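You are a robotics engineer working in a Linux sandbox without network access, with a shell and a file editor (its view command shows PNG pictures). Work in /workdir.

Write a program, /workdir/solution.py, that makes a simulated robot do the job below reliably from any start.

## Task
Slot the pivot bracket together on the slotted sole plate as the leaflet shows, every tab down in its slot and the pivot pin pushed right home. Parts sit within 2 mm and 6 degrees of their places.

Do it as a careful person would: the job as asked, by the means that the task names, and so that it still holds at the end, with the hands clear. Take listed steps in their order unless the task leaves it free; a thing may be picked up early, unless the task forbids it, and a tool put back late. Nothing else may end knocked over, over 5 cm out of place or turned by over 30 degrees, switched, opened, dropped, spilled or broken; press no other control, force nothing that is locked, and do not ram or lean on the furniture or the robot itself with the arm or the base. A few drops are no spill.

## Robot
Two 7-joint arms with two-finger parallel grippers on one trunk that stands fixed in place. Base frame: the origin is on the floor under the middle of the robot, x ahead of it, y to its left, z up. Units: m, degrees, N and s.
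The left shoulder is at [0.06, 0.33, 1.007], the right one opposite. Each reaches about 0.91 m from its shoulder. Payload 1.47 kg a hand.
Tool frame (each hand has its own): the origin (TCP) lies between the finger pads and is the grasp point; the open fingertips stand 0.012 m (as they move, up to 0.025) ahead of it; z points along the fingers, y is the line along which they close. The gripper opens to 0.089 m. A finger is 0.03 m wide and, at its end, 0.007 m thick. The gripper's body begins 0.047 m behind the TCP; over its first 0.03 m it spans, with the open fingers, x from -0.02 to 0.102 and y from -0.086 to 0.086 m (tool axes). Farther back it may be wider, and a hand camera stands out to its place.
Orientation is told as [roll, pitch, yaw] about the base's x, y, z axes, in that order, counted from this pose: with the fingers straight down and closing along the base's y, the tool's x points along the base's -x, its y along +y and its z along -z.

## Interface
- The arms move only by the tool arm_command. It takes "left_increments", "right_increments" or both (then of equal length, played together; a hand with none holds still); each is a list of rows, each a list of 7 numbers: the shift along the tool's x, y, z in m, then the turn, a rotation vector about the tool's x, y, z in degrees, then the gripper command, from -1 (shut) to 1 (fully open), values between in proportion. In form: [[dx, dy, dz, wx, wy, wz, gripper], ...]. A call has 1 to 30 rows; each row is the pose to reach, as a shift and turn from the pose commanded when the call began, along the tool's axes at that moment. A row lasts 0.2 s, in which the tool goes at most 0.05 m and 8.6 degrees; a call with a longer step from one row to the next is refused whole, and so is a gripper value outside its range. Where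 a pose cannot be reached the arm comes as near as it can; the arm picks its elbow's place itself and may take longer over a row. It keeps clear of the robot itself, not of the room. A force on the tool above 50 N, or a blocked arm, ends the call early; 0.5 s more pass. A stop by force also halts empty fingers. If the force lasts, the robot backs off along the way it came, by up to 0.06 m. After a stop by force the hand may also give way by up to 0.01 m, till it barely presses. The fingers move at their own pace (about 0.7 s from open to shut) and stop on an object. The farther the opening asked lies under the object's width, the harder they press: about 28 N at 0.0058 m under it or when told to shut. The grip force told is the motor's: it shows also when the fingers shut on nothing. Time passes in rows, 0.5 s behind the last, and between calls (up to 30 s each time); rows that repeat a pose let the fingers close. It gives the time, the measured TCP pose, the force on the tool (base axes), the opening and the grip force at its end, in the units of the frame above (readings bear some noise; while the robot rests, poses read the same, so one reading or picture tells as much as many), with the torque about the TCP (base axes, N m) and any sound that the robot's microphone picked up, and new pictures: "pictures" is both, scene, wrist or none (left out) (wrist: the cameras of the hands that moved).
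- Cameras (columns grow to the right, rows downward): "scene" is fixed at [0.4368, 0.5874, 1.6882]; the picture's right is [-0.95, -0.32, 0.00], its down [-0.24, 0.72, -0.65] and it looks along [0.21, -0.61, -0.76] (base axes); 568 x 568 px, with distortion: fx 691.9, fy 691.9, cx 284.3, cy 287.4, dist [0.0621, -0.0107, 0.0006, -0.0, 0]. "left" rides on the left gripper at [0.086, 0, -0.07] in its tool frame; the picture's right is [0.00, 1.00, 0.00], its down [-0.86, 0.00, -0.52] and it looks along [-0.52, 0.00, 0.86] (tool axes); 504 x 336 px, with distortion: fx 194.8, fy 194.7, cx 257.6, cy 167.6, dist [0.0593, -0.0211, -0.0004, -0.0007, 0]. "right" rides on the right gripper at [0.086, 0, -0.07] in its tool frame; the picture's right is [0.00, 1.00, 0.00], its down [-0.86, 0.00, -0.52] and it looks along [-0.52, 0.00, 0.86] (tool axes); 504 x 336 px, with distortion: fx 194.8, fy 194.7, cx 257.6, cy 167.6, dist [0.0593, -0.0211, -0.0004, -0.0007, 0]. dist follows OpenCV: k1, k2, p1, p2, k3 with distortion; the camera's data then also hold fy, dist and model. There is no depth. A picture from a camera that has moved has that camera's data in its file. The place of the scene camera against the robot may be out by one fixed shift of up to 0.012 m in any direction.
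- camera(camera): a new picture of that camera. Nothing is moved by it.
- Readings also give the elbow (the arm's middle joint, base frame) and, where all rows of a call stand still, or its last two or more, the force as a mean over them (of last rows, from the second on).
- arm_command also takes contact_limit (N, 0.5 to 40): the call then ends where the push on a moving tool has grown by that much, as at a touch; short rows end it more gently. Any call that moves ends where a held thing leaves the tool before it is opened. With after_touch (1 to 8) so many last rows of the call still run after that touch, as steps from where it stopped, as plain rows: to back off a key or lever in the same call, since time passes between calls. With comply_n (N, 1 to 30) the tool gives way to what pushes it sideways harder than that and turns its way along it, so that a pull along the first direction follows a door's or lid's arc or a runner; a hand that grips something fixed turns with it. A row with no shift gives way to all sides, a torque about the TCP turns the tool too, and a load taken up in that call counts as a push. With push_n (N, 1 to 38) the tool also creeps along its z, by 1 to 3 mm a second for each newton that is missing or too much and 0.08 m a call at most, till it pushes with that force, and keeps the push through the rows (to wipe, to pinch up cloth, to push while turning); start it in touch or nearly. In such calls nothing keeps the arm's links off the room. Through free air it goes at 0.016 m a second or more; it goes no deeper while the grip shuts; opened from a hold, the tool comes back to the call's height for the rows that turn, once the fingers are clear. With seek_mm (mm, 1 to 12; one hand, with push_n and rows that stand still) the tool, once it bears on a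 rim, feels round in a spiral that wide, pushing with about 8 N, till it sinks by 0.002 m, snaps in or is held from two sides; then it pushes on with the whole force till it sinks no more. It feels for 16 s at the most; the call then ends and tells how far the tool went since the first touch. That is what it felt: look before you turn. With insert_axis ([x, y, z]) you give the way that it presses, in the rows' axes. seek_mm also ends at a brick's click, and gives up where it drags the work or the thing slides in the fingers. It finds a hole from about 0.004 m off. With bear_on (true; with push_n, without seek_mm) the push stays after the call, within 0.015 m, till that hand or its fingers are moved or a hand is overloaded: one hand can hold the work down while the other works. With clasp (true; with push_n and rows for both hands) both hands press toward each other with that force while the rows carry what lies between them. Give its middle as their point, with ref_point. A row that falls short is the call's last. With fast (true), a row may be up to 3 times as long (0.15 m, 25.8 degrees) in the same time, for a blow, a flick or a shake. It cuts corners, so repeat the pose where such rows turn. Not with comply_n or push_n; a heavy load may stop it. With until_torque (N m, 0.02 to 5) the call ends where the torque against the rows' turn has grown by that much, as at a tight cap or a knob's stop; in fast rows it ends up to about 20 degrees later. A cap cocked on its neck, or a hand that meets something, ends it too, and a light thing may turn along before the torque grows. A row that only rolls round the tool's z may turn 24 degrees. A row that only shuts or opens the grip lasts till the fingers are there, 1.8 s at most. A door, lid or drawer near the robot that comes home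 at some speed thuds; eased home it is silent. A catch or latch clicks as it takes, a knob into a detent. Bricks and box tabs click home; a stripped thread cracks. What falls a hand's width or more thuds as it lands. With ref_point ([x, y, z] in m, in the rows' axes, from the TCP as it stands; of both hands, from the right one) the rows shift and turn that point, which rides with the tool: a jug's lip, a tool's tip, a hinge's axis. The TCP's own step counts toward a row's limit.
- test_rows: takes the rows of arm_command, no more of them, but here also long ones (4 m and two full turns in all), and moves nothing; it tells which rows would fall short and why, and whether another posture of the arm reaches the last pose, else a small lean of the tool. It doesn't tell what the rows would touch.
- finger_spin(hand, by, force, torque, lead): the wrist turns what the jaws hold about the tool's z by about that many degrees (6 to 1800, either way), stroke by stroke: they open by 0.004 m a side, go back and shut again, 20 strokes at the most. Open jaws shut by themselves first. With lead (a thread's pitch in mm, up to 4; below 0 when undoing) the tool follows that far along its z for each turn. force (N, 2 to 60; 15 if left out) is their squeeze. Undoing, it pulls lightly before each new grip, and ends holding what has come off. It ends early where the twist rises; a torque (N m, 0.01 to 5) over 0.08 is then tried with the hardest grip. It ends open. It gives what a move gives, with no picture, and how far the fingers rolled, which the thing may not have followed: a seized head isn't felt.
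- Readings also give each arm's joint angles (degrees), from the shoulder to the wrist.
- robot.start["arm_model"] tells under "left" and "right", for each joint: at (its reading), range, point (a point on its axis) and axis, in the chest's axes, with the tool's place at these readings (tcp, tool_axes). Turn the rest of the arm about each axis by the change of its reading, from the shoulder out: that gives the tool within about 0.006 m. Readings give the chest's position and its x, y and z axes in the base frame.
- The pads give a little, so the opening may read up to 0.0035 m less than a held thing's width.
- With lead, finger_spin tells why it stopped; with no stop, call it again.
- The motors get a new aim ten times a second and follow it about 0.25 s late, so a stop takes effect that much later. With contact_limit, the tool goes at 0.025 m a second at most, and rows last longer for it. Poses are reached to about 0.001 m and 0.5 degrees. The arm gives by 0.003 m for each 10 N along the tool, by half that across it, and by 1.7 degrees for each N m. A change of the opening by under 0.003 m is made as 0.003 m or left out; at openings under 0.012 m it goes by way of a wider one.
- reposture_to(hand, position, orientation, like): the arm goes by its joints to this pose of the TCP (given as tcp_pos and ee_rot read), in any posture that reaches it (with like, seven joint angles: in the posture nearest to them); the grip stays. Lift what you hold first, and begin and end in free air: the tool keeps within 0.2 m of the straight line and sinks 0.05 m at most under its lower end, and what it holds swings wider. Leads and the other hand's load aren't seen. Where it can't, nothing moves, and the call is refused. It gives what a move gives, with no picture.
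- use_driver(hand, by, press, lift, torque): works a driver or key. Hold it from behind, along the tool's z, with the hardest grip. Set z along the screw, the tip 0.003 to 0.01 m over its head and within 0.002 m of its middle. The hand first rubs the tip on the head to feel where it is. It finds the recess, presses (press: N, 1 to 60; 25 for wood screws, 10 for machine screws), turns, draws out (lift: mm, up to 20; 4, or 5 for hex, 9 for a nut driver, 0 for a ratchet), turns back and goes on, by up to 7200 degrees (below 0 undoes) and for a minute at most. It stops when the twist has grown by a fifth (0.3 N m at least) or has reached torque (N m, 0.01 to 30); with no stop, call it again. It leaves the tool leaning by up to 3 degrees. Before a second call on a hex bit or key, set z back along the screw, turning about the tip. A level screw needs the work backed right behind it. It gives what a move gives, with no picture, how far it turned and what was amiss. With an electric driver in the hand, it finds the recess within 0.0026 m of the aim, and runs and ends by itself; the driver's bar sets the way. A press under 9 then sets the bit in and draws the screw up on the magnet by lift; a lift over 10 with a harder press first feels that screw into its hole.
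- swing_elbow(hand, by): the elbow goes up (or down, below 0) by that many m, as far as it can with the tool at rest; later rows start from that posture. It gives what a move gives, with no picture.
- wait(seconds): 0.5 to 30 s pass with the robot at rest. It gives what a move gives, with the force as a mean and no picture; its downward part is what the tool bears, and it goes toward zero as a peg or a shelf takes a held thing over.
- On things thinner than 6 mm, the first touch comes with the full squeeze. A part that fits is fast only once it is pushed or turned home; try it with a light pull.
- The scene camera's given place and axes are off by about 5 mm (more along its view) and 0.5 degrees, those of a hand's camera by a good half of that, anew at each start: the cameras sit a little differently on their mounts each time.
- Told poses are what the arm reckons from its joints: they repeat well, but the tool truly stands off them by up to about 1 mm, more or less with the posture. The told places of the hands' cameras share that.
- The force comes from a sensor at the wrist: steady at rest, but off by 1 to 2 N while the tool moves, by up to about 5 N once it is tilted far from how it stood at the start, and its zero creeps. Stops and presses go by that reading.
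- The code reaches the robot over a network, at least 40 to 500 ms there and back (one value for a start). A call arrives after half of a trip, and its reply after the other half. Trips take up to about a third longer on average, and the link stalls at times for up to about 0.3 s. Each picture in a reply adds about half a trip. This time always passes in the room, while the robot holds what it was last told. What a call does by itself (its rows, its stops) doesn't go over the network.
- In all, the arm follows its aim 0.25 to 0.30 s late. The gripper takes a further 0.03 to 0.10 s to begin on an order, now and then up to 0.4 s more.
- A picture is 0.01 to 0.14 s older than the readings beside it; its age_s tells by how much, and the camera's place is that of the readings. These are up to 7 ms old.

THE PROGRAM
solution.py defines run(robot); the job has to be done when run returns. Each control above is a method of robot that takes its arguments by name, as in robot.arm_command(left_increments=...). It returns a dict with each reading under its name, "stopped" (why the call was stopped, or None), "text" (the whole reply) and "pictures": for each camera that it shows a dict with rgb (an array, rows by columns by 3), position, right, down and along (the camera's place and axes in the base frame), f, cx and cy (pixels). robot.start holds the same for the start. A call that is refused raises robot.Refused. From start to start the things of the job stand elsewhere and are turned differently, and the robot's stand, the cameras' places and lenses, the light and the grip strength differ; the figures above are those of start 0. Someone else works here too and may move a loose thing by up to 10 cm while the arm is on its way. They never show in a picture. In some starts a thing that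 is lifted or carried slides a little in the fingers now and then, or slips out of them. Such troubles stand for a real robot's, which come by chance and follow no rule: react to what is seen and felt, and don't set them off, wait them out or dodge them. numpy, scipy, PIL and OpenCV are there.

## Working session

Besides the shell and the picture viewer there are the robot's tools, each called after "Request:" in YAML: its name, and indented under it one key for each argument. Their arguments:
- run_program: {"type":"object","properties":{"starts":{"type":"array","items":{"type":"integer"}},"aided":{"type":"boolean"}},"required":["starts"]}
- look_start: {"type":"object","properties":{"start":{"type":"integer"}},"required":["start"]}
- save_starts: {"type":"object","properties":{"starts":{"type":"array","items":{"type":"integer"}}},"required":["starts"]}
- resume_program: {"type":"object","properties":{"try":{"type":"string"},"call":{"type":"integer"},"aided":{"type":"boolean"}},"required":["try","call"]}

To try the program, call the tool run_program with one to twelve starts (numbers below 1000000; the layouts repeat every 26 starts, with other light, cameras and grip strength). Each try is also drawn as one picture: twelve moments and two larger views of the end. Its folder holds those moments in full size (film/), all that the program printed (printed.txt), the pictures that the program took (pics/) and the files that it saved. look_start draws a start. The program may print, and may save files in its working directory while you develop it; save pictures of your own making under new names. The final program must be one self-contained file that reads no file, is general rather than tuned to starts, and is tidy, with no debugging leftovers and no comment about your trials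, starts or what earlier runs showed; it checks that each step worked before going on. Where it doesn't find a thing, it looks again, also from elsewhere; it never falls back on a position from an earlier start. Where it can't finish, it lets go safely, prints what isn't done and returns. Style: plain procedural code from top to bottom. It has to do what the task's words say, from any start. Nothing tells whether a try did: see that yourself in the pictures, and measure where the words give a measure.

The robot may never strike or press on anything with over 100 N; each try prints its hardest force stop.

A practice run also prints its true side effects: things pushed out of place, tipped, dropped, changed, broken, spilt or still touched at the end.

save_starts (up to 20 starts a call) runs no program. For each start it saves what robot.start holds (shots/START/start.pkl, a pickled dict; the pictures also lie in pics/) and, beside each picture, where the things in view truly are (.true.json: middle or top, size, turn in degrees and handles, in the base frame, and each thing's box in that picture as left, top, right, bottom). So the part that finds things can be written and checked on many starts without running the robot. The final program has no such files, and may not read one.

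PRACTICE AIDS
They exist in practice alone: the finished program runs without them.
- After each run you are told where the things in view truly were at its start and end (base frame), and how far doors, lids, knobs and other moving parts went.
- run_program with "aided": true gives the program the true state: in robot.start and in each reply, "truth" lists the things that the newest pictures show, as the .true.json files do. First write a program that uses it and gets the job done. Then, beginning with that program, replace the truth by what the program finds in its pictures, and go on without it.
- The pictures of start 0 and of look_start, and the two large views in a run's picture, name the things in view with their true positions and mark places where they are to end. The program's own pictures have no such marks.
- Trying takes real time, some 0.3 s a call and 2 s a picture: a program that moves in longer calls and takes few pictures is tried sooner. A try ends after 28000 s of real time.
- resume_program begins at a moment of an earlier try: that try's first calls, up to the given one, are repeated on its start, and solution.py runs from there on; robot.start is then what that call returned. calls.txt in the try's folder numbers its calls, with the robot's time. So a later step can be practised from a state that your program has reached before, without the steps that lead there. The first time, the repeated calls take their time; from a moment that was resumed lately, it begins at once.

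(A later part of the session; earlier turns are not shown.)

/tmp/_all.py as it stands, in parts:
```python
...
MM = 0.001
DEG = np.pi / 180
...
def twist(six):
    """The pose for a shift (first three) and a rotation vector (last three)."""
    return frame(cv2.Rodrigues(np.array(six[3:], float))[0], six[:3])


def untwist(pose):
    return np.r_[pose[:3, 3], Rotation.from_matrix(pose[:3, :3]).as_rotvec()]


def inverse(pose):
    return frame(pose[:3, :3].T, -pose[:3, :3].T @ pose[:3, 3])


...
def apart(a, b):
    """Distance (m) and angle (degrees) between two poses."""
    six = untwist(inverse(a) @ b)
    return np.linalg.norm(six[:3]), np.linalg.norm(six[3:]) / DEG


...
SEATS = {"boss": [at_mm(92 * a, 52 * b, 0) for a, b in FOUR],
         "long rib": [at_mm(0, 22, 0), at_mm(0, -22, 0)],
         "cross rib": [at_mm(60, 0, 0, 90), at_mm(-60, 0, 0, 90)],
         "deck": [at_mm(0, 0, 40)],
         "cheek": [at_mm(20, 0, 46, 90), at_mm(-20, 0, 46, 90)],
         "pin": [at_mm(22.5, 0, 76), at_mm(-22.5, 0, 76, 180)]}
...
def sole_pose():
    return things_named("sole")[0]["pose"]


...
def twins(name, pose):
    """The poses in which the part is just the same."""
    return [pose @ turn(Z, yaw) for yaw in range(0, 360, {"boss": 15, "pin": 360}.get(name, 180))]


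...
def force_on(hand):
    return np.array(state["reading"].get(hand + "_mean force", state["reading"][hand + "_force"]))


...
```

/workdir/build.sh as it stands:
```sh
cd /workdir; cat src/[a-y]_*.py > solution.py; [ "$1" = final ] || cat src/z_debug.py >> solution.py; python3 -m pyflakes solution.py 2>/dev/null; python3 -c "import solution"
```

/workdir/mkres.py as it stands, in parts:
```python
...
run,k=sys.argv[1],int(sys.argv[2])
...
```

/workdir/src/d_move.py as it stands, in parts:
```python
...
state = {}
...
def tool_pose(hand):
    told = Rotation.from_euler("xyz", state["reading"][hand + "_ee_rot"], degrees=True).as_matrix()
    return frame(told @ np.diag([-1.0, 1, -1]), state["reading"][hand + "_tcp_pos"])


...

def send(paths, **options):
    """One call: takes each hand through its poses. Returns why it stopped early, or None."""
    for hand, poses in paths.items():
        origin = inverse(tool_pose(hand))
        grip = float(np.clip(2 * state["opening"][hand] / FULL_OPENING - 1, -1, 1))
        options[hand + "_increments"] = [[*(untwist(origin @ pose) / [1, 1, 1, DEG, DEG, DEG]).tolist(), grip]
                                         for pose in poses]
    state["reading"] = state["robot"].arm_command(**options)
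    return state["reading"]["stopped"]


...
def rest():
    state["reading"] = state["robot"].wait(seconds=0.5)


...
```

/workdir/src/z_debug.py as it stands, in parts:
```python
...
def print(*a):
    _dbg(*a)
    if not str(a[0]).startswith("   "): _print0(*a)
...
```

```bash
cd /workdir; cat src/h_plate.py src/y_main.py src/z_debug.py; cat mkres.py e1.py dev.py
```

```text
# ---------------------------------------------------------------- drawing the plate within reach

PLATE_RIM = np.array([(x, y, z) for x in range(-110, 111, 10) for y in range(-70, 71, 10) for z in (-3, 14)
                      if abs(x) == 110 or abs(y) == 70]) * MM
FINGER_CORNER = DOWN @ turn(Y, 40) @ shift(0.015, 0, -finger_tip(0))


def pick_options(part):
    """(cost, hand, hold) for each way in which an arm reaches the part, easiest first."""
    name = part["name"]
    options = [(cost + min(arm_cost(hand, [pose @ hold, raised(pose, LIFTS[name]) @ hold]) for pose in twins(name, part["pose"])),
                hand, hold) for hand in HANDS for hold, cost in holds(name)]
    return sorted((option for option in options if option[0] < np.inf), key=lambda option: option[0])


def building_cost(sole, options):
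    """How hard the arms would find it to fill the seats of a plate that lies so."""
    total = 0
    for name, parts in options.items():
        costs = np.full((len(parts), len(SEATS[name])), 50.0)
        for row, col in np.ndindex(costs.shape):
            for cost, hand, hold in parts[row]:
                for pose in twins(name, sole @ SEATS[name][col]) if cost < costs[row, col] else ():
                    tools = [pose @ hold, before_seat(name, pose, STANDOFFS[name]) @ hold]
                    costs[row, col] = min(costs[row, col], cost + 1.5 * arm_cost(hand, tools))
        total += costs[linear_sum_assignment(costs)].sum()
    return total


def in_the_way(route, point):
    """Whether a boss at this point would be touched by the plate."""
    return any(np.linalg.norm(np.maximum(np.abs(carry(inverse(pose), point)[:2]) - (0.11, 0.07), 0)) < 0.019 for pose in route)


def plate_routes():
    """Ways to slide the plate toward the robot, as lists of poses, the best first; staying put is one of them."""
    start, yaw = sole_pose()[:3, 3], heading(sole_pose())
    bosses = things_named("boss")
    fixed = others_than(*bosses, *things_named("sole"))
    options = {name: [pick_options(part) for part in things_named(name)] for name in NEEDED if name != "boss"}
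    routes = []
    for dx, dy, swing_by in itertools.product(np.arange(0, 0.6 - start[0], -0.02), np.arange(-0.03, 0.07, 0.03), (0, 20, -20)):
        route = [flat_pose(start[0] + dx * s, start[1] + dy * s, start[2], yaw + swing_by * s) for s in np.linspace(0, 1, 7)]
        effort = np.hypot(dx, dy) / 0.08 + abs(swing_by) / 40
        if effort > 0.01:
            rooms = [clearance(carry(pose, PLATE_RIM), fixed, floor=False) for pose in route[::2]]
            if min(rooms) < min(0.012, rooms[0] - 0.001) or rooms[-1] < 0.02 or carry(route[-1], PLATE_RIM)[:, 0].min() < 0.51:
                continue
            effort += 0.5 + 0.7 * sum(in_the_way(route, boss["pose"][:3, 3]) for boss in bosses)
        routes.append((effort + building_cost(route[-1], options), route))
    return [route for _, route in sorted(routes, key=lambda entry: entry[0])]


def finger_paths(route):
    """Poses for both hands that draw the plate along the route by two of its corner holes, or None."""
    things = others_than(*things_named("sole"), *things_named("boss"))
    choices = {hand: [] for hand in HANDS}
    for hand, seat, spin in itertools.product(HANDS, SEATS["boss"], (0, 25, -25)):
        holes = [(pose @ seat)[:3, 3] for pose in route]
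        tools = [flat_pose(*hole, bearing(hand, hole) + spin) @ FINGER_CORNER for hole in holes]
        cost = arm_cost(hand, tools) + abs(spin) / 50 + 3 * holes[0][0]
        if cost < np.inf:
            choices[hand].append((cost + max(room_cost(raised(tool, 0.002), 0, things) for tool in tools[::3]), tools))
    points = hand_points(0)[::3]
    for left, right in sorted(itertools.product(*choices.values()), key=lambda pair: pair[0][0] + pair[1][0]):
        pairs = list(zip(left[1], right[1]))[::3]
        if left[0] + right[0] < np.inf and all(
                a[1, 3] - b[1, 3] > 0.07 and cKDTree(carry(a, points)).query(carry(b, points))[0].min() > 0.035 for a, b in pairs):
            return {"left": left[1], "right": right[1]}
    return None


def slide_plate(route, paths):
    for hand in HANDS:
        park(hand)
    for hand in HANDS:
        state["opening"][hand] = 0
        travel(hand, raised(paths[hand][0], 0.015))
        follow(hand, [raised(paths[hand][0], -0.009)], contact_limit=4)
        if tool_pose(hand)[2, 3] > paths[hand][0][2, 3] - 0.0012:
            raise RuntimeError("a fingertip did not find its hole in the sole plate")
    offsets = {hand: shift(tool_pose(hand)[:3, 3] - paths[hand][0][:3, 3] - 0.004 * Z) for hand in HANDS}
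    stopped = send({hand: [offsets[hand] @ between(a, b, share) for a, b in zip(tools, tools[1:]) for share in (0.25, 0.5, 0.75, 1)]
                    for hand, tools in paths.items()})
    behind = np.mean([tool_pose(hand)[:2, 3] - (offsets[hand] @ paths[hand][-1])[:2, 3] for hand in HANDS], 0)
    put_sole(shift(*behind, 0) @ route[-1])
    send({hand: [raised(tool_pose(hand), up) for up in (0.01, 0.025, 0.05)] for hand in HANDS})
    if stopped:
        raise RuntimeError("the sole plate stuck")


def bring_plate_near():
    """Slides the bare plate to where the arms can build on it; it is not slid with parts on it, as it may jolt."""
    for route in plate_routes()[:12]:
        if np.allclose(route[0], route[-1]):
            return
        paths = finger_paths(route)
        if paths:
            for boss in things_named("boss"):
                if in_the_way(route, boss["pose"][:3, 3]):
                    set_aside(boss, route)
            slide_plate(route, paths)
            return review()
    raise RuntimeError("there is no room to slide the sole plate within reach")


def recover():
    for hand in list(state["held"]):
        if finger_gap(hand) > 0.002:
            raise RuntimeError("still held")
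        del state["held"][hand]
    for hand in HANDS:
        if tool_pose(hand)[2, 3] < 0.85:
            state["opening"][hand] = 0.036
            move(hand, [within_reach(hand, raised(tool_pose(hand), 0.05))])
            look(hand)
    review()


def run(robot):
    begin(robot)
    try:
        survey()
        for k in range(3):
            try:
                bring_plate_near()
                break
            except RuntimeError as e:
                print("TROUBLE", state["reading"]["t"], e)
                recover()
        print("plate", np.round(sole_pose()[:3, 3], 3), round(heading(sole_pose())))
        for name, count in NEEDED.items():
            for _ in range(count + 3):
                if len(free_seats(name)) == len(SEATS[name]) - count:
                    break
                way = next_way(name)
                if way is None:
                    print("NO WAY for the " + name)
                    break
                print("   == " + name, way["hand"], np.round(way["pose"][:3, 3], 3), "tilt", round(np.arccos(-way["hold"][2, 2]) / DEG))
                try:
                    pick(way)
                    place(way["hand"], way["goal"])
                except RuntimeError as e:
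                    print("TROUBLE", state["reading"]["t"], name, e)
                    recover()
                    if name != "boss":
                        raise
    except RuntimeError as e:
        print("END", e)
    for hand in HANDS:
        if hand not in state["held"]:
            park(hand)

# ---- development only
import pickle as _pk, time as _tm
_LOG = []
_send0, _look0 = send, look
_print0 = print
_F = []
def _dbg(*a):
    if not _F: _F.append(open("log.txt", "w"))
    _print0(*a, file=_F[0], flush=True)
def print(*a):
    _dbg(*a)
    if not str(a[0]).startswith("   "): _print0(*a)
np.set_printoptions(suppress=True, linewidth=200)
def send(paths, **o):
    r = _send0(paths, **o); R = state["reading"]
    for h, p in paths.items():
        e = (tool_pose(h)[:3, 3] - p[-1][:3, 3]) * 1e3
        _dbg("      %6.1f %s n%d %s e%s a%.1f F%s T%s w%.1f q7 %d el%.2f s%.3f %s %s" % (R["t"], h[0], len(p), np.round(p[-1][:3, 3], 3), np.round(e, 1), apart(tool_pose(h), p[-1])[1], R[h + "_force"], R[h + "_torque"], R[h + "_gripper_width"] * 1e3,
              R[h + "_joint angles"][6], R[h + "_elbow"][1], stretch(h, p[-1]), {k: v for k, v in o.items() if k in ("contact_limit", "push_n", "seek_mm", "comply_n")} or "", (r or "")[:150]))
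    for k in R:
        if not k.startswith(("left_", "right_", "chest")) and k not in ("t", "text", "stopped", "pictures", "truth") and "joints allow" not in k + str(R[k]): _dbg("         >>", k, str(R[k])[:300])
    return r
def look(hand):
    v = _look0(hand)
    d = {k: v[k] for k in ("pose", "tool", "hand", "f", "c", "dist")}
    d.update(rgb=v["rgb"].astype(np.uint8), t=state["reading"]["t"], gap=finger_gap(hand), bench=state["bench"], things=[dict(t, **{"in hand": any(t is p for p, _ in state["held"].values())}) for t in state["things"]],
             opening=dict(state["opening"]), held={h: (p["name"], q) for h, (p, q) in state["held"].items()}, truth=_TRUTH[0])
    _dbg("      look #%d %s" % (len(_LOG), hand)); _LOG.append(0)
    with open("views.pkl", "ab") as f: _pk.dump(d, f)
    return v
_TRUTH = [None]
_begin0 = begin
def begin(robot):
    _begin0(robot)
    cam = robot.camera
    def camera(**k):
        r = cam(**k); _TRUTH[0] = r.get("truth"); return r
    try: robot.camera = camera
    except Exception as e: _dbg("no wrap", e)
"""usage: mkres.py RUN LOOK snippet.py  -> solution.py that restores the state of that look and runs snippet's run2()"""
import sys,pickle,base64,os,numpy as np
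run,k=sys.argv[1],int(sys.argv[2])
V=[]
with open(f'/workdir/runs/{run}/views.pkl','rb') as f:
    while True:
        try: V.append(pickle.load(f))
        except EOFError: break
v=V[k]; mount={}
for w in V[:k+1]: mount[w['hand']]=np.linalg.inv(w['tool'])@w['pose']
for w in V[16:]: mount[w['hand']]=np.linalg.inv(w['tool'])@w['pose']
n=int(run.split('start')[1])
st=pickle.load(open(f'/workdir/shots/{n%26}/start.pkl','rb'))
S=dict(things=v['things'],bench=v['bench'],mount=mount,held=v['held'],arm_model=st['arm_model'],opening=v.get('opening'),extra=v.get('extra',{}))
os.system('sh /workdir/build.sh')
open('/workdir/solution.py','a').write('''
import base64
_S=_pk.loads(base64.b64decode(%r))
def run(robot):
    robot.start.setdefault("arm_model", _S["arm_model"]); robot.start.setdefault("chest position", [0,0,1.007])
    for h in HANDS:
        if h+"_tcp_pos" not in robot.start: robot.start.update(robot.wait(seconds=0.5))
    begin(robot)
    state.update(things=_S["things"], bench=_S["bench"], mount=_S["mount"], **_S["extra"])
    state["side_fence"] = min(thing["pose"][1, 3] - (0.19 if thing["name"] == "deck" else 0.07) for thing in state["things"])
    for h in HANDS: state["opening"][h] = _S["opening"][h] if _S["opening"] else finger_gap(h)
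    for h,(n,q) in _S["held"].items():
        c=[t for t in things_named(n) if t["seat"] is None]
        state["held"][h]=(next((t for t in c if t.get("in hand")), c[0]),q); state["opening"][h]=0
    run2()
'''%base64.b64encode(pickle.dumps(S))+open(sys.argv[3]).read())
t=v['t']; best=None
for line in open(f'/workdir/runs/{run}/calls.txt'):
    p=line.split()
    if 'camera' in line and p and p[0].rstrip(':.').isdigit():
        print(line.strip()[:90]) if any(abs(float(x)-t)<2.5 for x in __import__('re').findall(r'\d+\.\d+',line)[:1]) else None
def run2():
    hand="right"
    park("left")
    b=[t for t in things_named("boss") if t["seat"] is not None]
    boss=min(b,key=lambda t:np.linalg.norm(t["pose"][:2,3]-[0.666,-0.158])); p=boss["pose"][:3,3].copy(); state["things"]=[t for t in state["things"] if t is not boss]
    state["opening"][hand]=0.0
    g=flat_pose(*p,bearing(hand,p))@DOWN@turn(Y,40)@shift(0.015,0,-0.0246)
    travel(hand,raised(g,0.012)); rest(); F0=force_on(hand); follow(hand,[raised(g,-0.008)],contact_limit=3)
    print("touch",np.round((tool_pose(hand)[:3,3]-g[:3,3])*1e3,1),force_on(hand)-F0)
    follow(hand,[raised(tool_pose(hand),-0.004)])
    print("pressed",np.round((tool_pose(hand)[:3,3]-g[:3,3])*1e3,1),force_on(hand)-F0)
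    for k in range(20):
        d=np.array([-0.05,0.012,0])*(1 if k%2==0 else -1)
        n=30 if k<10 else 15
        a=tool_pose(hand)
        r=send({hand:[shift(d*(i+1)/n)@a for i in range(n)]})
        f=force_on(hand)-F0; b=tool_pose(hand)
        look(hand); print(k,np.round((b[:3,3]-g[:3,3])*1e3,1),np.round(f,1),(r or '')[:60],[ (t["centre"],t["yaw"]if "sole" in t["name"] else t["tilt"]) for t in _TRUTH[0] if "sole" in t["name"] or "boss" in t["name"] and t["centre"][0]>0.6])
    follow(hand,[raised(tool_pose(hand),0.04)])
import numpy as np, cv2, json, pickle
def loadpic(png):
    d=json.load(open(png[:-4]+'.json'))
    for k in ('position','right','down','along','dist'): d[k]=np.array(d[k],float)
    d['rgb']=cv2.imread(png)[:,:,::-1].copy()
    return d
def KR(p):
    K=np.array([[p['f'],0,p['cx']],[0,p.get('fy',p['f']),p['cy']],[0,0,1]])
    R=np.array([p['right'],p['down'],p['along']],float)
    u,_,vt=np.linalg.svd(R)
    return K,u@vt
def proj(p,P):
    K,R=KR(p); P=np.asarray(P,float); sh=P.shape[:-1]
    Q=(P.reshape(-1,3)-p['position'])@R.T
    x,y=Q[:,0]/Q[:,2],Q[:,1]/Q[:,2]; k1,k2,p1,p2,k3=p['dist']; r2=x*x+y*y
    g=1+k1*r2+k2*r2*r2+k3*r2**3
    xd=x*g+2*p1*x*y+p2*(r2+2*x*x); yd=y*g+p1*(r2+2*y*y)+2*p2*x*y
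    return np.stack([K[0,0]*xd+K[0,2],K[1,1]*yd+K[1,2]],-1).reshape(sh+(2,))
def rays(p,uv):
    K,R=KR(p)
    n=cv2.undistortPointsIter(np.asarray(uv,float).reshape(-1,1,2),K,p['dist'],None,None,(3,50,1e-10)).reshape(-1,2)
    d=np.c_[n,np.ones(len(n))]@R
    return d/np.linalg.norm(d,axis=1)[:,None]
def onz(p,uv,z):
    d=rays(p,uv); return p['position']+d*((z-p['position'][2])/d[:,2])[:,None]
def rect(p,o,ex,ey,w,h,res):
    u,v=np.meshgrid((np.arange(int(w/res))+.5)*res-w/2,(np.arange(int(h/res))+.5)*res-h/2)
    P=np.asarray(o)+u[...,None]*np.asarray(ex)+v[...,None]*np.asarray(ey)
    m=proj(p,P).astype(np.float32)
    return cv2.remap(p['rgb'],m[...,0],m[...,1],cv2.INTER_CUBIC)
def save(n,im): cv2.imwrite(n,np.ascontiguousarray(im[:,:,::-1]) if im.ndim==3 else im)
def load(*names):
    import glob,types
    m=types.ModuleType('sol'); src=''.join(open(f).read() for f in sorted(glob.glob('/workdir/src/*.py')) if not names or f.split('/')[-1][0] in names)
    open('/tmp/_all.py','w').write(src); exec(compile(src,'/tmp/_all.py','exec'),m.__dict__); return m
def overlay(m,view,things,k=3,mask=False,others=()):
    im=view['rgb'].astype(np.uint8).copy()
    if mask: im[~view['free']]=im[~view['free']]//2+np.array([0,0,100],np.uint8)
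    im=cv2.resize(im,None,fx=k,fy=k,interpolation=cv2.INTER_CUBIC)
    for i,(shape,pose) in enumerate(things):
        P,T=m.visible_edges(view,shape,pose,[t for j,t in enumerate(things) if j!=i]+list(others))
        if len(P):
            for u,v in m.project(view,m.carry(pose,P))[0]: cv2.circle(im,(int(((u+.5)*k-.5)*16),int(((v+.5)*k-.5)*16)),16,(0,255,0),-1,cv2.LINE_AA,4)
    return im
np.set_printoptions(precision=2,suppress=True,linewidth=170)
def views_of(m,run):
    out=[]
    with open(f'/workdir/runs/{run}/views.pkl','rb') as f:
        while True:
            try: d=pickle.load(f)
            except EOFError: break
            d['rgb']=d['rgb'].astype(np.float32); d['tone']=16*np.sqrt(d['rgb']+12); d['free']=np.ones(d['rgb'].shape[:2],bool); m.mask_own_hand(d,d['tool'],d['gap']); out.append(d)
    return out
class Fake:
    def __init__(s,n): s.start=pickle.load(open(f'/workdir/shots/{n%26}/start.pkl','rb'))
def truth(n): return json.load(open(f'/workdir/shots/{n%26}/pics/000_scene.true.json'))['things']

def fake_world(m,n):
    """state from the truth of layout n"""
    m.begin(Fake(n)); T=truth(n); S=m.state
    g=lambda nm:[t for t in T if t['name']==nm]
    t=g('slotted sole plate')[0]; m.add_thing('sole',m.flat_pose(*t['centre'][:2],0.746,t['yaw']))
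    d=g('narrow deck plate')[0]; o=d['centre'][1]+0.29
    for name,pose in (('rib rack',m.flat_pose(.685,.195+o,.74,-90)),('deck',m.flat_pose(.67,-.29+o,.762,-90)),('cheek rack',m.flat_pose(.765,-.29+o,.74,-90)),('pin',m.flat_pose(.584,-.312+o,.764,-90))):
        m.add_thing(name,pose)
        for p,pl in m.RACKED.get(name,()): m.add_thing(p,pose@pl)
    m.add_thing('pin cradle',pose)
    for t in g('threaded weld boss'): m.add_thing('boss',m.flat_pose(*t['centre'][:2],0.745,0))
    S['side_fence']=min(t['pose'][1,3]-(0.19 if t['name']=='deck' else 0.07) for t in S['things'])
    return o
```

```bash
cd /workdir; ls runs; ls runs/016_start0; tail -n 120 runs/016_start0/log.txt | cut -c1-260
```

```text
002_start1
004_start1
005_start18
006_start11
006_start21
007_start21
008_start2
009_start0
010_start0
011_start0
012_start0
013_start0
014_start0
015_start0
016_start0
016_start5
calls.txt
film
film.png
log.txt
pics
printed.txt
solution.py
views.pkl
   left 2.67 [ 0.47 -0.72  2.68 -0.1  -0.1   0.03]
       319.9 l n1 [0.741 0.064 0.779] e[-0.1  0.2 -3.9] a1.4 F[0.0, -2.1, 6.3] T[0.11, -0.15, 0.07] w23.2 q7 -20 el0.19 s0.594 {'push_n': 8, 'seek_mm': 2} 
         >> the left tool went since the first touch [-0.0004, 0.0001, -0.0007]
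   left -1.23 [ 0.51 -0.52 -1.19  0.19 -0.5  -1.3 ]
       321.8 l n2 [0.741 0.064 0.775] e[-0.1  0.1  0. ] a0.0 F[-0.8, -1.2, -0.2] T[0.16, -0.11, 0.05] w35.5 q7 -20 el0.19 s0.592  
       323.4 l n4 [0.741 0.064 0.82 ] e[-3.   0.9 -7.4] a1.2 F[-0.8, -1.3, -0.1] T[0.19, -0.11, 0.05] w35.5 q7 -17 el0.19 s0.593  
      look #36 left
   seat fit boss 0.79 69 [-0.35 -0.15 -1.56  1.26 -1.69 -0.  ]
   == long rib left [0.76  0.195 0.749] tilt 10
       328.4 l n16 [0.76  0.197 0.84 ] e[-0.5  0.2 -0.5] a0.3 F[0.4, -0.5, -0.3] T[0.07, 0.08, -0.01] w88.8 q7 -88 el0.28 s0.634  
      look #37 left
   part fit long rib 0.77 282 [-1.07  0.56  0.7   0.   -0.   -0.18]
       330.2 l n2 [0.761 0.198 0.826] e[0.3 0.5 0.1] a0.5 F[0.0, -0.9, -0.2] T[0.13, 0.02, -0.01] w16.1 q7 -88 el0.28 s0.633  
       332.4 l n2 [0.761 0.198 0.791] e[-0.2 -0.3 -0.2] a0.3 F[0.0, -0.4, 0.0] T[0.06, 0.01, -0.01] w16.1 q7 -89 el0.28 s0.631 {'contact_limit': 6} 
       334.2 l n2 [0.761 0.198 0.791] e[-0.2 -0.2  0.1] a0.2 F[-0.8, -0.7, 0.3] T[0.07, 0.02, 0.09] w5.3 q7 -89 el0.28 s0.630  
       335.8 l n3 [0.761 0.198 0.811] e[ 0.   0.3 -0.3] a0.3 F[-0.1, -0.6, -2.6] T[0.09, 0.01, -0.01] w4.8 q7 -89 el0.28 s0.630  
       341.4 l n23 [ 0.657 -0.013  0.797] e[0.2 0.  0. ] a0.4 F[0.0, -0.2, -2.9] T[0.03, 0.02, -0.01] w4.8 q7 -81 el0.20 s0.599  
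      look #38 left
   held fit long rib 0.79 154 [-0.04  0.24  0.24 -0.09  0.03 -0.06]
   sole fit 0.66 305 [-0.04  0.5  -0.12  0.06 -0.02  0.12]
       342.9 l n1 [ 0.656 -0.013  0.795] e[ 0.3 -0.   0.5] a0.5 F[0.5, -0.4, -2.6] T[0.06, 0.09, -0.02] w4.8 q7 -82 el0.20 s0.598  
       344.5 l n3 [ 0.656 -0.013  0.782] e[-0.4  0.1  4.1] a0.4 F[0.4, 0.0, -2.0] T[-0.02, 0.05, 0.0] w4.8 q7 -82 el0.20 s0.598 {'contact_limit': 3} stopped in row 3 (left hand): the force on the tool changed by as much as was asked; the commanded pose now lie
         >> stopped in row 3 (left hand) the force on the tool changed by as much as was asked; the commanded pose now lies on the row's line, as far along as the tool got
   left 0.15 [-0.24 -0.26  0.14  0.2   0.3   0.17]
       345.9 l n2 [ 0.655 -0.013  0.786] e[-0.1  0.   0. ] a0.0 F[0.6, -0.7, 0.0] T[0.1, 0.11, -0.02] w16.1 q7 -82 el0.20 s0.597  
       347.8 l n4 [ 0.655 -0.013  0.831] e[0.7 0.4 0.5] a0.0 F[0.4, -0.2, -0.1] T[0.03, 0.07, -0.02] w16.1 q7 -80 el0.20 s0.600  
      look #39 left
   seat fit long rib 0.74 291 [-0.3   0.02  0.47 -0.04  0.14 -0.09]
   == long rib left [0.71  0.195 0.749] tilt 20
       351.8 l n10 [0.71  0.199 0.842] e[-0.  -0.2 -0.6] a0.3 F[0.5, -0.6, 0.0] T[0.09, 0.09, -0.03] w88.8 q7 -98 el0.29 s0.579  
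      look #40 left
   part fit long rib 0.71 265 [-1.    0.74  0.8  -0.   -0.   -0.2 ]
       353.5 l n2 [0.711 0.2   0.827] e[-0.3 -0.3 -0.2] a0.2 F[0.8, -0.8, -0.2] T[0.09, 0.13, -0.05] w15.6 q7 -99 el0.29 s0.579  
       355.8 l n1 [0.711 0.2   0.792] e[ 0.3 -0.1 -0.3] a0.5 F[0.3, -0.5, 0.1] T[0.07, 0.05, -0.01] w15.6 q7 -101 el0.29 s0.577 {'contact_limit': 6} 
       357.2 l n2 [0.712 0.2   0.792] e[-0.4  0.1 -0.1] a0.1 F[-1.9, -0.8, -0.3] T[0.1, 0.15, -0.01] w4.8 q7 -100 el0.29 s0.576  
       358.7 l n3 [0.711 0.2   0.812] e[ 0.4  0.5 -0.3] a0.1 F[0.3, -1.1, -2.9] T[0.16, 0.08, -0.03] w4.8 q7 -99 el0.29 s0.576  
       363.4 l n19 [ 0.7   -0.018  0.798] e[-0.8 -0.8  0.5] a0.2 F[1.2, -0.4, -2.7] T[0.04, 0.19, -0.07] w4.8 q7 -86 el0.22 s0.630  
      look #41 left
   held fit long rib 0.74 163 [ 0.13  0.25  0.44 -0.07  0.11 -0.13]
   sole fit 0.65 241 [-0.   -0.45 -0.25 -0.    0.03  0.  ]
       364.9 l n1 [ 0.7   -0.018  0.796] e[0.5 1.  0.2] a0.2 F[0.7, -0.9, -2.4] T[0.15, 0.11, -0.04] w4.8 q7 -86 el0.22 s0.630  
       366.5 l n3 [ 0.7   -0.018  0.783] e[ 0.5 -0.   4. ] a0.1 F[1.7, -0.4, -1.7] T[0.03, 0.11, 0.0] w4.8 q7 -87 el0.22 s0.630 {'contact_limit': 3} stopped in row 3 (left hand): the force on the tool changed by as much as was asked; the commanded pose now lie
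         >> stopped in row 3 (left hand) the force on the tool changed by as much as was asked; the commanded pose now lies on the row's line, as far along as the tool got
   left 0.00 [-0.07  0.49  0.   -0.   -0.   -0.07]
       367.9 l n2 [ 0.7   -0.018  0.787] e[-0.9 -0.2  0. ] a0.0 F[0.7, -0.5, 0.2] T[0.09, 0.12, -0.05] w16.1 q7 -87 el0.22 s0.631  
       369.6 l n4 [ 0.7   -0.018  0.832] e[ 0.1  0.2 -0.6] a0.0 F[1.0, 0.1, -0.3] T[-0.02, 0.17, -0.05] w16.1 q7 -85 el0.22 s0.632  
      look #42 left
   seat fit long rib 0.75 282 [ 0.4   0.59  0.07  0.   -0.21 -0.32]
   == cross rib left [0.66  0.195 0.749] tilt 5
       373.8 l n10 [0.66  0.196 0.844] e[-0.  -0.1  0.5] a0.3 F[0.2, -0.6, -0.1] T[0.09, 0.05, -0.01] w88.8 q7 -87 el0.26 s0.541  
      look #43 left
   part fit cross rib 0.74 170 [-0.83  0.7   1.08 -0.    0.   -0.43]
       375.5 l n2 [0.661 0.197 0.83 ] e[ 0.  -0.1 -0.3] a0.2 F[0.0, -0.6, 0.1] T[0.1, 0.02, -0.01] w16.3 q7 -88 el0.26 s0.540  
       377.8 l n1 [0.661 0.197 0.795] e[-0.3  0.2  0.3] a0.3 F[-0.1, -0.2, 0.2] T[0.03, 0.0, 0.0] w16.3 q7 -89 el0.26 s0.536 {'contact_limit': 6} 
       379.3 l n2 [0.661 0.197 0.796] e[-0.1 -0.1  0.4] a0.1 F[-1.0, -0.2, 0.4] T[0.04, 0.02, 0.05] w4.8 q7 -89 el0.26 s0.536  
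       380.7 l n3 [0.661 0.197 0.816] e[ 0.7 -0.1 -0.1] a0.1 F[0.1, -0.4, -1.7] T[0.06, 0.02, 0.0] w4.8 q7 -88 el0.27 s0.538  
       386.1 l n22 [0.687 0.041 0.838] e[-0.2 -0.  -0.1] a0.4 F[-0.8, -0.3, -1.0] T[0.05, -0.09, 0.01] w4.8 q7 4 el0.17 s0.596  
      look #44 left
   held fit cross rib 0.74 88 [ 0.92  0.51  1.3  -0.13 -0.03 -0.09]
   sole fit 0.75 252 [-0.08  0.1   0.57 -0.03 -0.04 -0.08]
       387.6 l n1 [0.687 0.04  0.836] e[-0.5  0.5 -1. ] a0.4 F[-0.3, -0.6, -1.1] T[0.1, -0.02, 0.01] w4.8 q7 4 el0.18 s0.596  
       389.9 l n10 [0.687 0.04  0.787] e[ 0.2 -0.  21.6] a0.2 F[-1.4, 0.1, -0.8] T[0.08, -0.04, 0.01] w4.8 q7 4 el0.17 s0.593 {'contact_limit': 3} stopped in row 8 (left hand): the force on the tool changed by as much as was asked; the commanded pose now lies 
         >> stopped in row 8 (left hand) the force on the tool changed by as much as was asked; the commanded pose now lies on the row's line, as far along as the tool got
   left 17.61 [ 0.32 -0.09 17.61 -0.1  -0.2   0.  ]
       408.2 l n1 [0.687 0.04  0.809] e[ -0.4   0.4 -18.6] a0.5 F[-2.6, 0.8, 9.5] T[0.23, 0.33, -0.05] w5.3 q7 5 el0.17 s0.593 {'push_n': 8, 'seek_mm': 2} 
         >> the left tool went since the first touch [-0.0003, 0.0004, -0.0042]
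   left -0.99 [-0.3   0.32 -0.99 -0.    0.    0.41]
       410.5 l n2 [0.686 0.04  0.79 ] e[0.2 0.  0. ] a0.1 F[-0.2, -0.9, -0.1] T[0.14, 0.0, 0.01] w16.1 q7 5 el0.17 s0.593  
       412.9 l n4 [0.687 0.041 0.835] e[-1.3  0.3 -6.9] a0.7 F[-0.8, -0.9, -0.2] T[0.14, -0.1, 0.01] w16.1 q7 5 el0.18 s0.596  
      look #45 left
   seat fit cross rib 0.66 148 [-0.17  0.34 -0.16  1.18 -0.21  0.2 ]
   == cross rib left [0.61  0.195 0.749] tilt 10
       418.5 l n18 [0.61  0.197 0.845] e[ 0.3 -0.5  1.1] a0.4 F[0.4, -0.6, 0.1] T[0.1, 0.07, -0.01] w88.8 q7 -90 el0.28 s0.488  
      look #46 left
   part fit cross rib 0.76 199 [-1.09  0.26 -0.16 -0.   -0.   -0.21]
       420.7 l n2 [0.611 0.198 0.83 ] e[-0.5  0.  -0.5] a0.4 F[0.2, -0.7, -0.2] T[0.1, 0.05, 0.0] w15.6 q7 -92 el0.28 s0.486  
       422.9 l n1 [0.611 0.198 0.795] e[ 0.5 -0.4  0.2] a0.3 F[0.3, -0.1, 0.1] T[0.03, 0.06, -0.01] w15.6 q7 -93 el0.28 s0.483 {'contact_limit': 6} 
       424.4 l n2 [0.611 0.198 0.795] e[-0.4  0.3 -0.4] a0.5 F[-0.1, -0.3, 0.2] T[-0.03, 0.05, -0.01] w4.8 q7 -93 el0.28 s0.483  
       425.9 l n3 [0.611 0.198 0.815] e[-0.1 -0.2  0.2] a0.0 F[0.3, -0.9, -1.7] T[0.14, 0.05, -0.01] w4.8 q7 -92 el0.28 s0.486  
       431.6 l n24 [ 0.665 -0.077  0.838] e[ 0.4 -0.1  1.1] a0.4 F[-0.3, -1.0, -1.2] T[0.15, -0.02, 0.03] w4.8 q7 18 el0.15 s0.619  
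      look #47 left
   held fit cross rib 0.77 89 [ 0.67  0.45  1.41 -0.01  2.92 -0.05]
   sole fit 0.74 241 [-0.56 -0.17 -0.97  0.07  0.03 -0.05]
       433.1 l n1 [ 0.665 -0.078  0.835] e[-0.5  0.4  0.4] a0.4 F[-0.7, -1.0, -1.1] T[0.15, -0.09, 0.02] w4.8 q7 18 el0.14 s0.619  
       435.2 l n10 [ 0.665 -0.078  0.786] e[ 0.2  0.5 27.3] a0.4 F[-0.6, -0.5, -1.8] T[0.1, -0.07, 0.01] w4.8 q7 18 el0.14 s0.617 {'contact_limit': 3} stopped in row 6 (left hand): the force on the tool changed by as much as was asked; the commanded pose now l
         >> stopped in row 6 (left hand) the force on the tool changed by as much as was asked; the commanded pose now lies on the row's line, as far along as the tool got
   left 23.33 [ 0.08  0.68 23.33  0.2   0.    0.29]
       453.4 l n1 [ 0.665 -0.078  0.814] e[ -0.8   0.7 -18.6] a0.6 F[1.1, -3.1, 6.8] T[0.17, -0.06, -0.14] w5.3 q7 19 el0.14 s0.618 {'push_n': 8, 'seek_mm': 2} 
         >> the left tool went since the first touch [-0.0006, 0.0007, -0.0047]
   left 4.73 [-0.99  1.01  4.72 -0.1   0.2   0.74]
       470.5 l n1 [ 0.664 -0.077  0.795] e[-1.4  4.3 -1.9] a1.0 F[-3.8, -1.1, 6.7] T[0.05, -0.14, 0.56] w5.3 q7 18 el0.14 s0.616 {'push_n': 8, 'seek_mm': 2} 
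         >> the left tool went since the first touch [-0.0015, 0.0044, -0.0019]
         >> heard thud, thud, thud, thud
   left 2.83 [-3.51  4.97  2.8  -0.1   0.7  -0.16]
       487.6 l n1 [ 0.663 -0.073  0.793] e[-2.4  3.7 -1.3] a2.8 F[-4.3, -6.4, 8.7] T[0.11, 0.4, 0.15] w5.3 q7 15 el0.15 s0.614 {'push_n': 8, 'seek_mm': 2} 
         >> the left tool went since the first touch [-0.0023, 0.0036, -0.0012]
   left 1.53 [-6.68  7.64  1.49 -0.67  0.92 -2.85]
       504.6 l n1 [ 0.66  -0.069  0.792] e[-0.5  0.  -0.4] a2.0 F[2.9, -1.0, 4.7] T[0.14, -0.42, -0.24] w5.3 q7 18 el0.15 s0.609 {'push_n': 8, 'seek_mm': 2} 
         >> the left tool went since the first touch [-0.0005, 0.0, -0.0004]
   left 1.13 [-6.92  8.16  1.11  0.01  0.6  -1.04]
       506.9 l n2 [ 0.66  -0.069  0.791] e[0.  0.1 0. ] a0.1 F[-0.5, -1.2, 0.1] T[0.18, -0.05, 0.03] w16.1 q7 17 el0.15 s0.609  
       508.3 l n3 [ 0.66  -0.069  0.836] e[-2.4 -0.1 -6.6] a0.8 F[-0.6, -0.9, -0.2] T[0.15, -0.08, 0.02] w16.1 q7 18 el0.15 s0.612  
      look #48 left
   seat fit cross rib 0.48 128 [ 0.    0.51 -4.29 -2.05 -1.58 -0.69]
   == deck right [ 0.67  -0.29   0.762] tilt 5
       513.5 l n19 [0.44  0.36  0.989] e[-1.9 -0.6 -0.7] a0.2 F[0.2, -0.5, 0.1] T[0.08, 0.05, -0.01] w16.1 q7 11 el0.39 s0.381  
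       514.6 l n1 [0.44  0.36  0.989] e[ 0.2 -0.1  0.2] a0.3 F[0.0, -0.6, -0.3] T[0.09, 0.02, 0.0] w16.1 q7 11 el0.39 s0.381  
       519.5 r n16 [ 0.67  -0.292  0.824] e[ 0.1 -0.1 -0.2] a0.3 F[0.6, -0.3, -0.4] T[0.05, 0.1, 0.0] w88.8 q7 -70 el-0.42 s0.538  
      look #49 right
   part fit deck 0.81 361 [ 0.9   0.3   0.33 -0.   -0.    0.05]
       521.2 r n2 [ 0.67  -0.291  0.809] e[-0.2  0.1 -0.4] a0.3 F[0.2, -0.3, -0.3] T[0.05, 0.04, 0.0] w74.0 q7 -70 el-0.42 s0.536  
       523.4 r n1 [ 0.67  -0.291  0.774] e[ 0.4 -0.1  1.3] a0.2 F[0.1, -0.6, -0.3] T[0.1, 0.02, -0.01] w74.0 q7 -69 el-0.42 s0.534 {'contact_limit': 6} 
       525.4 r n2 [ 0.67  -0.291  0.776] e[ 0.  -0.5 -0.2] a0.2 F[0.1, -0.5, -0.1] T[0.11, 0.06, -0.01] w60.0 q7 -69 el-0.42 s0.535  
       526.6 r n2 [ 0.67  -0.292  0.788] e[ 0.   0.  -0.1] a0.4 F[-0.1, -0.4, -3.7] T[0.06, -0.01, -0.01] w60.0 q7 -69 el-0.42 s0.537  
       532.2 r n23 [ 0.677 -0.022  0.809] e[-0.3  0.4 -0.5] a0.2 F[0.0, -0.2, -4.0] T[0.02, 0.01, 0.0] w60.0 q7 -40 el-0.28 s0.604  
      look #50 right
   held fit deck 0.69 311 [-0.16 -0.13 -0.13 -0.15  0.03  0.  ]
   sole fit 0.22 89 [ 0.3   0.78 -0.21 -0.    0.    0.02]
TROUBLE 532.2 deck the sole plate is not where it was
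END still held
```

View /workdir/start0/pics/000_scene.png

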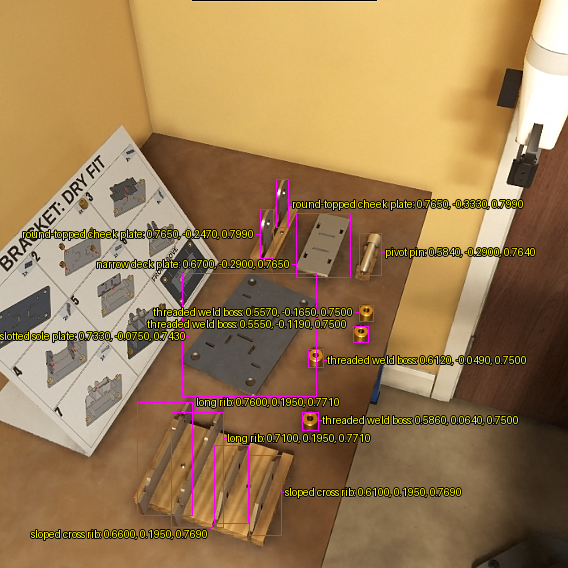

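```bash
cd /workdir; python3 - <<'E'
import re
s=open('src/d_move.py').read()
s=s.replace('''def send(paths, **options):
    """One call: takes each hand through its poses. Returns why it stopped early, or None."""
    for hand, poses in paths.items():
        origin = inverse(tool_pose(hand))
''','''def send(paths, aim=None, **options):
    """One call: takes each hand through its poses. Returns why it stopped early, or None.

    aim: the pose that was last commanded, where a touch has kept the tool from reaching it.
    """
    for hand, poses in paths.items():
        origin = inverse(tool_pose(hand) if aim is None else aim)
''')
open('src/d_move.py','w').write(s)
E
cat > e2.py <<'E'
def run2():
    hand="left"
    part,in_hand=state["held"][hand]
    now=tool_pose(hand)@in_hand
    goal=min((t for s in SEATS[part["name"]] for t in twins(part["name"],sole_pose()@s)),key=lambda g:apart(g,now)[0]+apart(g,now)[1]/100)
    U=np.array([MM]*3+[DEG]*3)
    where=lambda: untwist(inverse(goal)@tool_pose(hand)@in_hand)/U
    tool=lambda a: goal@twist(a*U)@inverse(in_hand)
    rest(); F0=force_on(hand); T0=np.array(state["reading"][hand+"_torque"])
    print([k for k in state["reading"] if k.startswith("left") or not k.startswith("right")])
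    aim=[where()]
    def go(a):
        a=np.array(a,float); r=send({hand:[tool(a)]},aim=tool(aim[0])); aim[0]=a
        R=goal[:3,:3].T
        print("%.1f"%state["reading"]["t"],a[[0,1,2,5]],np.round(where(),2),np.round(R@(force_on(hand)-F0),1),np.round(R@(np.array(state["reading"][hand+"_torque"])-T0),2),r or "")
    for z in (9,7,6,5,4,3,2,1): go([0,1.5,z,0,0,0])
    for y in np.arange(1,-3.1,-0.5): go([0,y,1,0,0,0])
    for y in (-1,0,1,2,3,0): go([0,y,1,0,0,0])
    for w in (0.5,1,0,-0.5,-1,0): go([0,0,1,0,0,w])
    for z in (0,-1,-2,-3,-4,-6,-3,0,4,8): go([0,0,z,0,0,0])
E
python3 mkres.py 016_start0 38 e2.py
```

```text
138 341.7 s camera
```

Request:
resume_program:
  try: "016_start0"
  call: 138
  aided: true

```text
start 0: the program ran to its end; ended at 386 s after 40 calls; force stops 0; side effects: ram long is still touched; picture: runs/017_start0/film.png
truly, at the start (base frame, m): slotted sole plate middle [0.733, -0.075, 0.743], turned -100.0 degrees; long rib middle [0.71, 0.195, 0.771], turned -90.0 degrees; sloped cross rib middle [0.61, 0.195, 0.769], turned -90.0 degrees; round-topped cheek plate middle [0.765, -0.247, 0.799], turned -90.0 degrees; long rib middle [0.76, 0.195, 0.771], turned -90.0 degrees; sloped cross rib middle [0.66, 0.195, 0.769], turned -90.0 degrees; round-topped cheek plate middle [0.765, -0.333, 0.799], turned -90.0 degrees; narrow deck plate middle [0.67, -0.29, 0.765], turned -90.0 degrees; threaded weld boss middle [0.586, 0.064, 0.75], turned 154.0 degrees; threaded weld boss middle [0.612, -0.049, 0.75], turned 84.0 degrees; threaded weld boss middle [0.555, -0.119, 0.75], turned -117.0 degrees; threaded weld boss middle [0.557, -0.165, 0.75], turned 4.0 degrees; pivot pin middle [0.584, -0.29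, 0.764], turned 0.0 degrees; blue stop pin middle [0.587, 0.516, 0.768], turned -90.0 degrees; blue stop pin middle [0.587, 0.46, 0.768], turned -90.0 degrees; orange star knob middle [0.57, 0.585, 0.754], turned 0.0 degrees
truly, at the end (base frame, m): slotted sole plate middle [0.677, -0.02, 0.743], turned -100.0 degrees; long rib middle [0.71, 0.195, 0.771], turned -90.0 degrees; sloped cross rib middle [0.61, 0.195, 0.769], turned -90.0 degrees; round-topped cheek plate middle [0.765, -0.247, 0.799], turned -90.0 degrees; long rib middle [0.655, -0.015, 0.774], turned -100.0 degrees; sloped cross rib middle [0.66, 0.195, 0.769], turned -90.0 degrees; round-topped cheek plate middle [0.765, -0.333, 0.799], turned -90.0 degrees; narrow deck plate middle [0.67, -0.29, 0.765], turned -90.0 degrees; threaded weld boss middle [0.61, -0.101, 0.751], turned 159.0 degrees; threaded weld boss middle [0.713, -0.12, 0.751], turned 73.0 degrees; threaded weld boss middle [0.643, 0.08, 0.751], turned -127.0 degrees; threaded weld boss middle [0.744, 0.061, 0.751], turned 20.0 degrees; pivot pin middle [0.584, -0.29, 0.764], turned 0.0 degrees; bracket leaflet middle [0.956, 0.001, 0.873], turned -94.0 degrees
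.4   0.42] [-0.3  2.   6.3] [ 0.05 -0.17  0.05] 
358.9 [ 0. -2.  1.  0.] [-0.14  0.18  4.75  0.39 -0.4   0.42] [-0.3  1.7  6.2] [ 0.08 -0.18  0.06] 
359.9 [ 0.  -2.5  1.   0. ] [-0.27 -1.51  0.04  0.3  -0.1   0.2 ] [0.7 4.3 0.4] [ 0.14 -0.07 -0.06] 
360.9 [ 0. -3.  1.  0.] [-0.29 -1.74  0.03  0.39  0.    0.22] [ 0.8  5.8 -0.1] [ 0.13  0.04 -0.11] 
362.8 [ 0. -1.  1.  0.] [ 0.44 -1.44  1.33 -0.1   0.1   0.23] [-1.6 -0.3 -0.3] [ 0.02  0.13 -0.01] 
363.9 [0. 0. 1. 0.] [ 0.14 -0.84  1.63 -0.2   0.2   0.22] [-2.7 -2.6  1.2] [-0.13  0.13  0.  ] 
364.9 [0. 1. 1. 0.] [ 0.28 -0.7   1.63 -0.3   0.1   0.2 ] [-3.1 -3.   1.1] [-0.18  0.09  0.  ] 
365.9 [0. 2. 1. 0.] [ 0.4   0.27  1.83 -0.39  0.1   0.28] [-3.1 -4.   1.7] [-0.21  0.12  0.04] 
367.0 [0. 3. 1. 0.] [ 0.4   0.2   1.83 -0.49  0.1   0.26] [-2.7 -4.8  1.8] [-0.23  0.14  0.06] 
368.0 [0. 0. 1. 0.] [ 0.36  0.24  1.73 -0.    0.1   0.25] [-1.9 -1.  -0.2] [-0.02  0.06  0.02] 
369.8 [0.  0.  1.  0.5] [ 0.61 -0.22  1.53  0.   -0.    0.65] [-0.6 -0.4  0.5] [-0.04  0.04 -0.06] 
370.9 [0. 0. 1. 1.] [ 0.61 -0.22  1.43  0.   -0.    0.75] [-0.6 -0.   1.7] [-0.06  0.03 -0.25] 
371.9 [0. 0. 1. 0.] [ 0.71 -0.22 -0.07  0.   -0.    0.25] [-0.1  0.3  0.3] [-0.06  0.03 -0.01] 
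373.0 [ 0.   0.   1.  -0.5] [ 0.44 -0.26  1.33  0.    0.1  -0.05] [-0.3  0.2 -0.2] [-0.05  0.01  0.05] 
374.1 [ 0.  0.  1. -1.] [ 0.51 -0.34  1.33 -0.1   0.   -0.37] [-0.  -0.6 -0.1] [-0.06 -0.    0.45] 
375.1 [0. 0. 1. 0.] [ 0.42 -0.31  1.53 -0.2   0.1  -0.48] [-0.1 -0.  -0.2] [-0.04  0.01  0.1 ] 
376.1 [0. 0. 0. 0.] [ 0.41 -0.2   0.33 -0.2   0.1   0.02] [0.1 0.2 0.2] [-0.03  0.06  0.  ] 
377.3 [ 0.  0. -1.  0.] [ 0.4   0.08  0.04 -0.2  -0.1   0.02] [-0.6 -0.1  1.4] [-0.05 -0.07 -0.03] 
378.4 [ 0.  0. -2.  0.] [ 0.56 -0.02 -0.06 -0.2  -0.3   0.02] [-1.1 -0.6  3.8] [-0.1  -0.17 -0.04] 
379.4 [ 0.  0. -3.  0.] [ 0.56 -0.02 -0.06 -0.2  -0.3   0.02] [-1.3 -1.6  6.1] [-0.1  -0.14 -0.03] 
380.4 [ 0.  0. -4.  0.] [ 0.56 -0.02 -0.06 -0.2  -0.3   0.02] [-1.6 -2.7  7.4] [-0.11 -0.13 -0.01] 
381.4 [ 0.  0. -6.  0.] [ 0.54  0.08 -0.06 -0.2  -0.3   0.02] [-2.1 -4.4 10.1] [-0.17 -0.1   0.01] 
382.5 [ 0.  0. -3.  0.] [ 0.47  0.08 -0.06 -0.2  -0.2   0.02] [-1.4 -1.8  5.9] [-0.1  -0.15  0.  ] 
383.5 [0. 0. 0. 0.] [ 0.16 -0.49 -0.16 -0.2  -0.2   0.02] [0.2 1.2 1.3] [-0.06 -0.12 -0.01] 
384.5 [0. 0. 4. 0.] [-0.64 -0.59  4.23 -0.2   0.1   0.02] [-0.3  0.4  0.2] [-0.07 -0.01 -0.01] 
385.6 [0. 0. 8. 0.] [ 0.   -0.78  7.43 -0.2   0.1   0.02] [-0.3  0.  -0. ] [-0.01 -0.01  0.  ]
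```

```bash
cd /workdir; head -n 22 runs/017_start0/printed.txt | cut -c1-400
```

```text
['stopped', 'text', 't', 'left_tcp_pos', 'left_ee_rot', 'left_force', 'left_mean force', 'left_torque', 'left_gripper_width', 'left_gripper_force', 'left_joint angles', 'left_elbow', 'chest position', 'chest axes', 'truth', 'pictures']
344.2 [0.  1.5 9.  0. ] [ 0.16  1.67  8.95  0.   -0.4   0.25] [-0.2  0.3  0.1] [-0.04  0.    0.  ] 
345.2 [0.  1.5 7.  0. ] [ 0.07  1.77  7.14  0.   -0.3   0.25] [0.2 0.5 0.1] [-0.07  0.06 -0.01] 
346.3 [0.  1.5 6.  0. ] [ 0.52  1.54  6.34  0.   -0.3   0.25] [-0.1  0.3 -0.1] [-0.04  0.01  0.  ] 
347.3 [0.  1.5 5.  0. ] [ 0.34  1.41  5.54  0.   -0.3   0.25] [-0.4  0.2 -0.2] [-0.03 -0.04  0.  ] 
348.4 [0.  1.5 4.  0. ] [ 0.32  1.51  5.14  0.   -0.3   0.25] [-0.2  0.4  0.7] [-0.06  0.03 -0.01] 
349.5 [0.  1.5 3.  0. ] [ 0.26  1.62  5.04  0.   -0.1   0.25] [ 0.2 -0.4  3.2] [-0.04  0.17  0.02] 
350.5 [0.  1.5 2.  0. ] [0.54 1.96 4.83 0.1  0.   0.27] [-0.9 -0.9  5.9] [-0.03 -0.28 -0.04] 
351.6 [0.  1.5 1.  0. ] [ 0.39  2.05  4.84  0.3  -0.2   0.3 ] [0.6 1.6 6.6] [0.   0.03 0.02] 
352.6 [0. 1. 1. 0.] [ 0.39  2.05  4.84  0.3  -0.2   0.3 ] [0.4 1.1 6.4] [ 0.06 -0.04  0.  ] 
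353.6 [0.  0.5 1.  0. ] [ 0.39  2.05  4.84  0.3  -0.2   0.3 ] [0.4 1.5 6.7] [-0.   -0.03 -0.01] 
354.7 [0. 0. 1. 0.] [ 0.22  1.38  4.84  0.39 -0.2   0.32] [0.2 1.9 6.3] [ 0.07 -0.01  0.01] 
355.7 [ 0.  -0.5  1.   0. ] [ 0.22  1.38  4.84  0.39 -0.2   0.32] [0.3 2.1 6.3] [ 0.05 -0.    0.01] 
356.8 [ 0. -1.  1.  0.] [ 0.11  0.85  4.84  0.39 -0.2   0.32] [0.4 2.2 6.4] [ 0.05 -0.    0.02] 
357.9 [ 0.  -1.5  1.   0. ] [-0.14  0.18  4.75  0.39 -0.4   0.42] [-0.3  2.   6.3] [ 0.05 -0.17  0.05] 
358.9 [ 0. -2.  1.  0.] [-0.14  0.18  4.75  0.39 -0.4   0.42] [-0.3  1.7  6.2] [ 0.08 -0.18  0.06] 
359.9 [ 0.  -2.5  1.   0. ] [-0.27 -1.51  0.04  0.3  -0.1   0.2 ] [0.7 4.3 0.4] [ 0.14 -0.07 -0.06] 
360.9 [ 0. -3.  1.  0.] [-0.29 -1.74  0.03  0.39  0.    0.22] [ 0.8  5.8 -0.1] [ 0.13  0.04 -0.11] 
362.8 [ 0. -1.  1.  0.] [ 0.44 -1.44  1.33 -0.1   0.1   0.23] [-1.6 -0.3 -0.3] [ 0.02  0.13 -0.01] 
363.9 [0. 0. 1. 0.] [ 0.14 -0.84  1.63 -0.2   0.2   0.22] [-2.7 -2.6  1.2] [-0.13  0.13  0.  ] 
364.9 [0. 1. 1. 0.] [ 0.28 -0.7   1.63 -0.3   0.1   0.2 ] [-3.1 -3.   1.1] [-0.18  0.09  0.  ] 
365.9 [0. 2. 1. 0.] [ 0.4   0.27  1.83 -0.39  0.1   0.28] [-3.1 -4.   1.7] [-0.21  0.12  0.04] 
```

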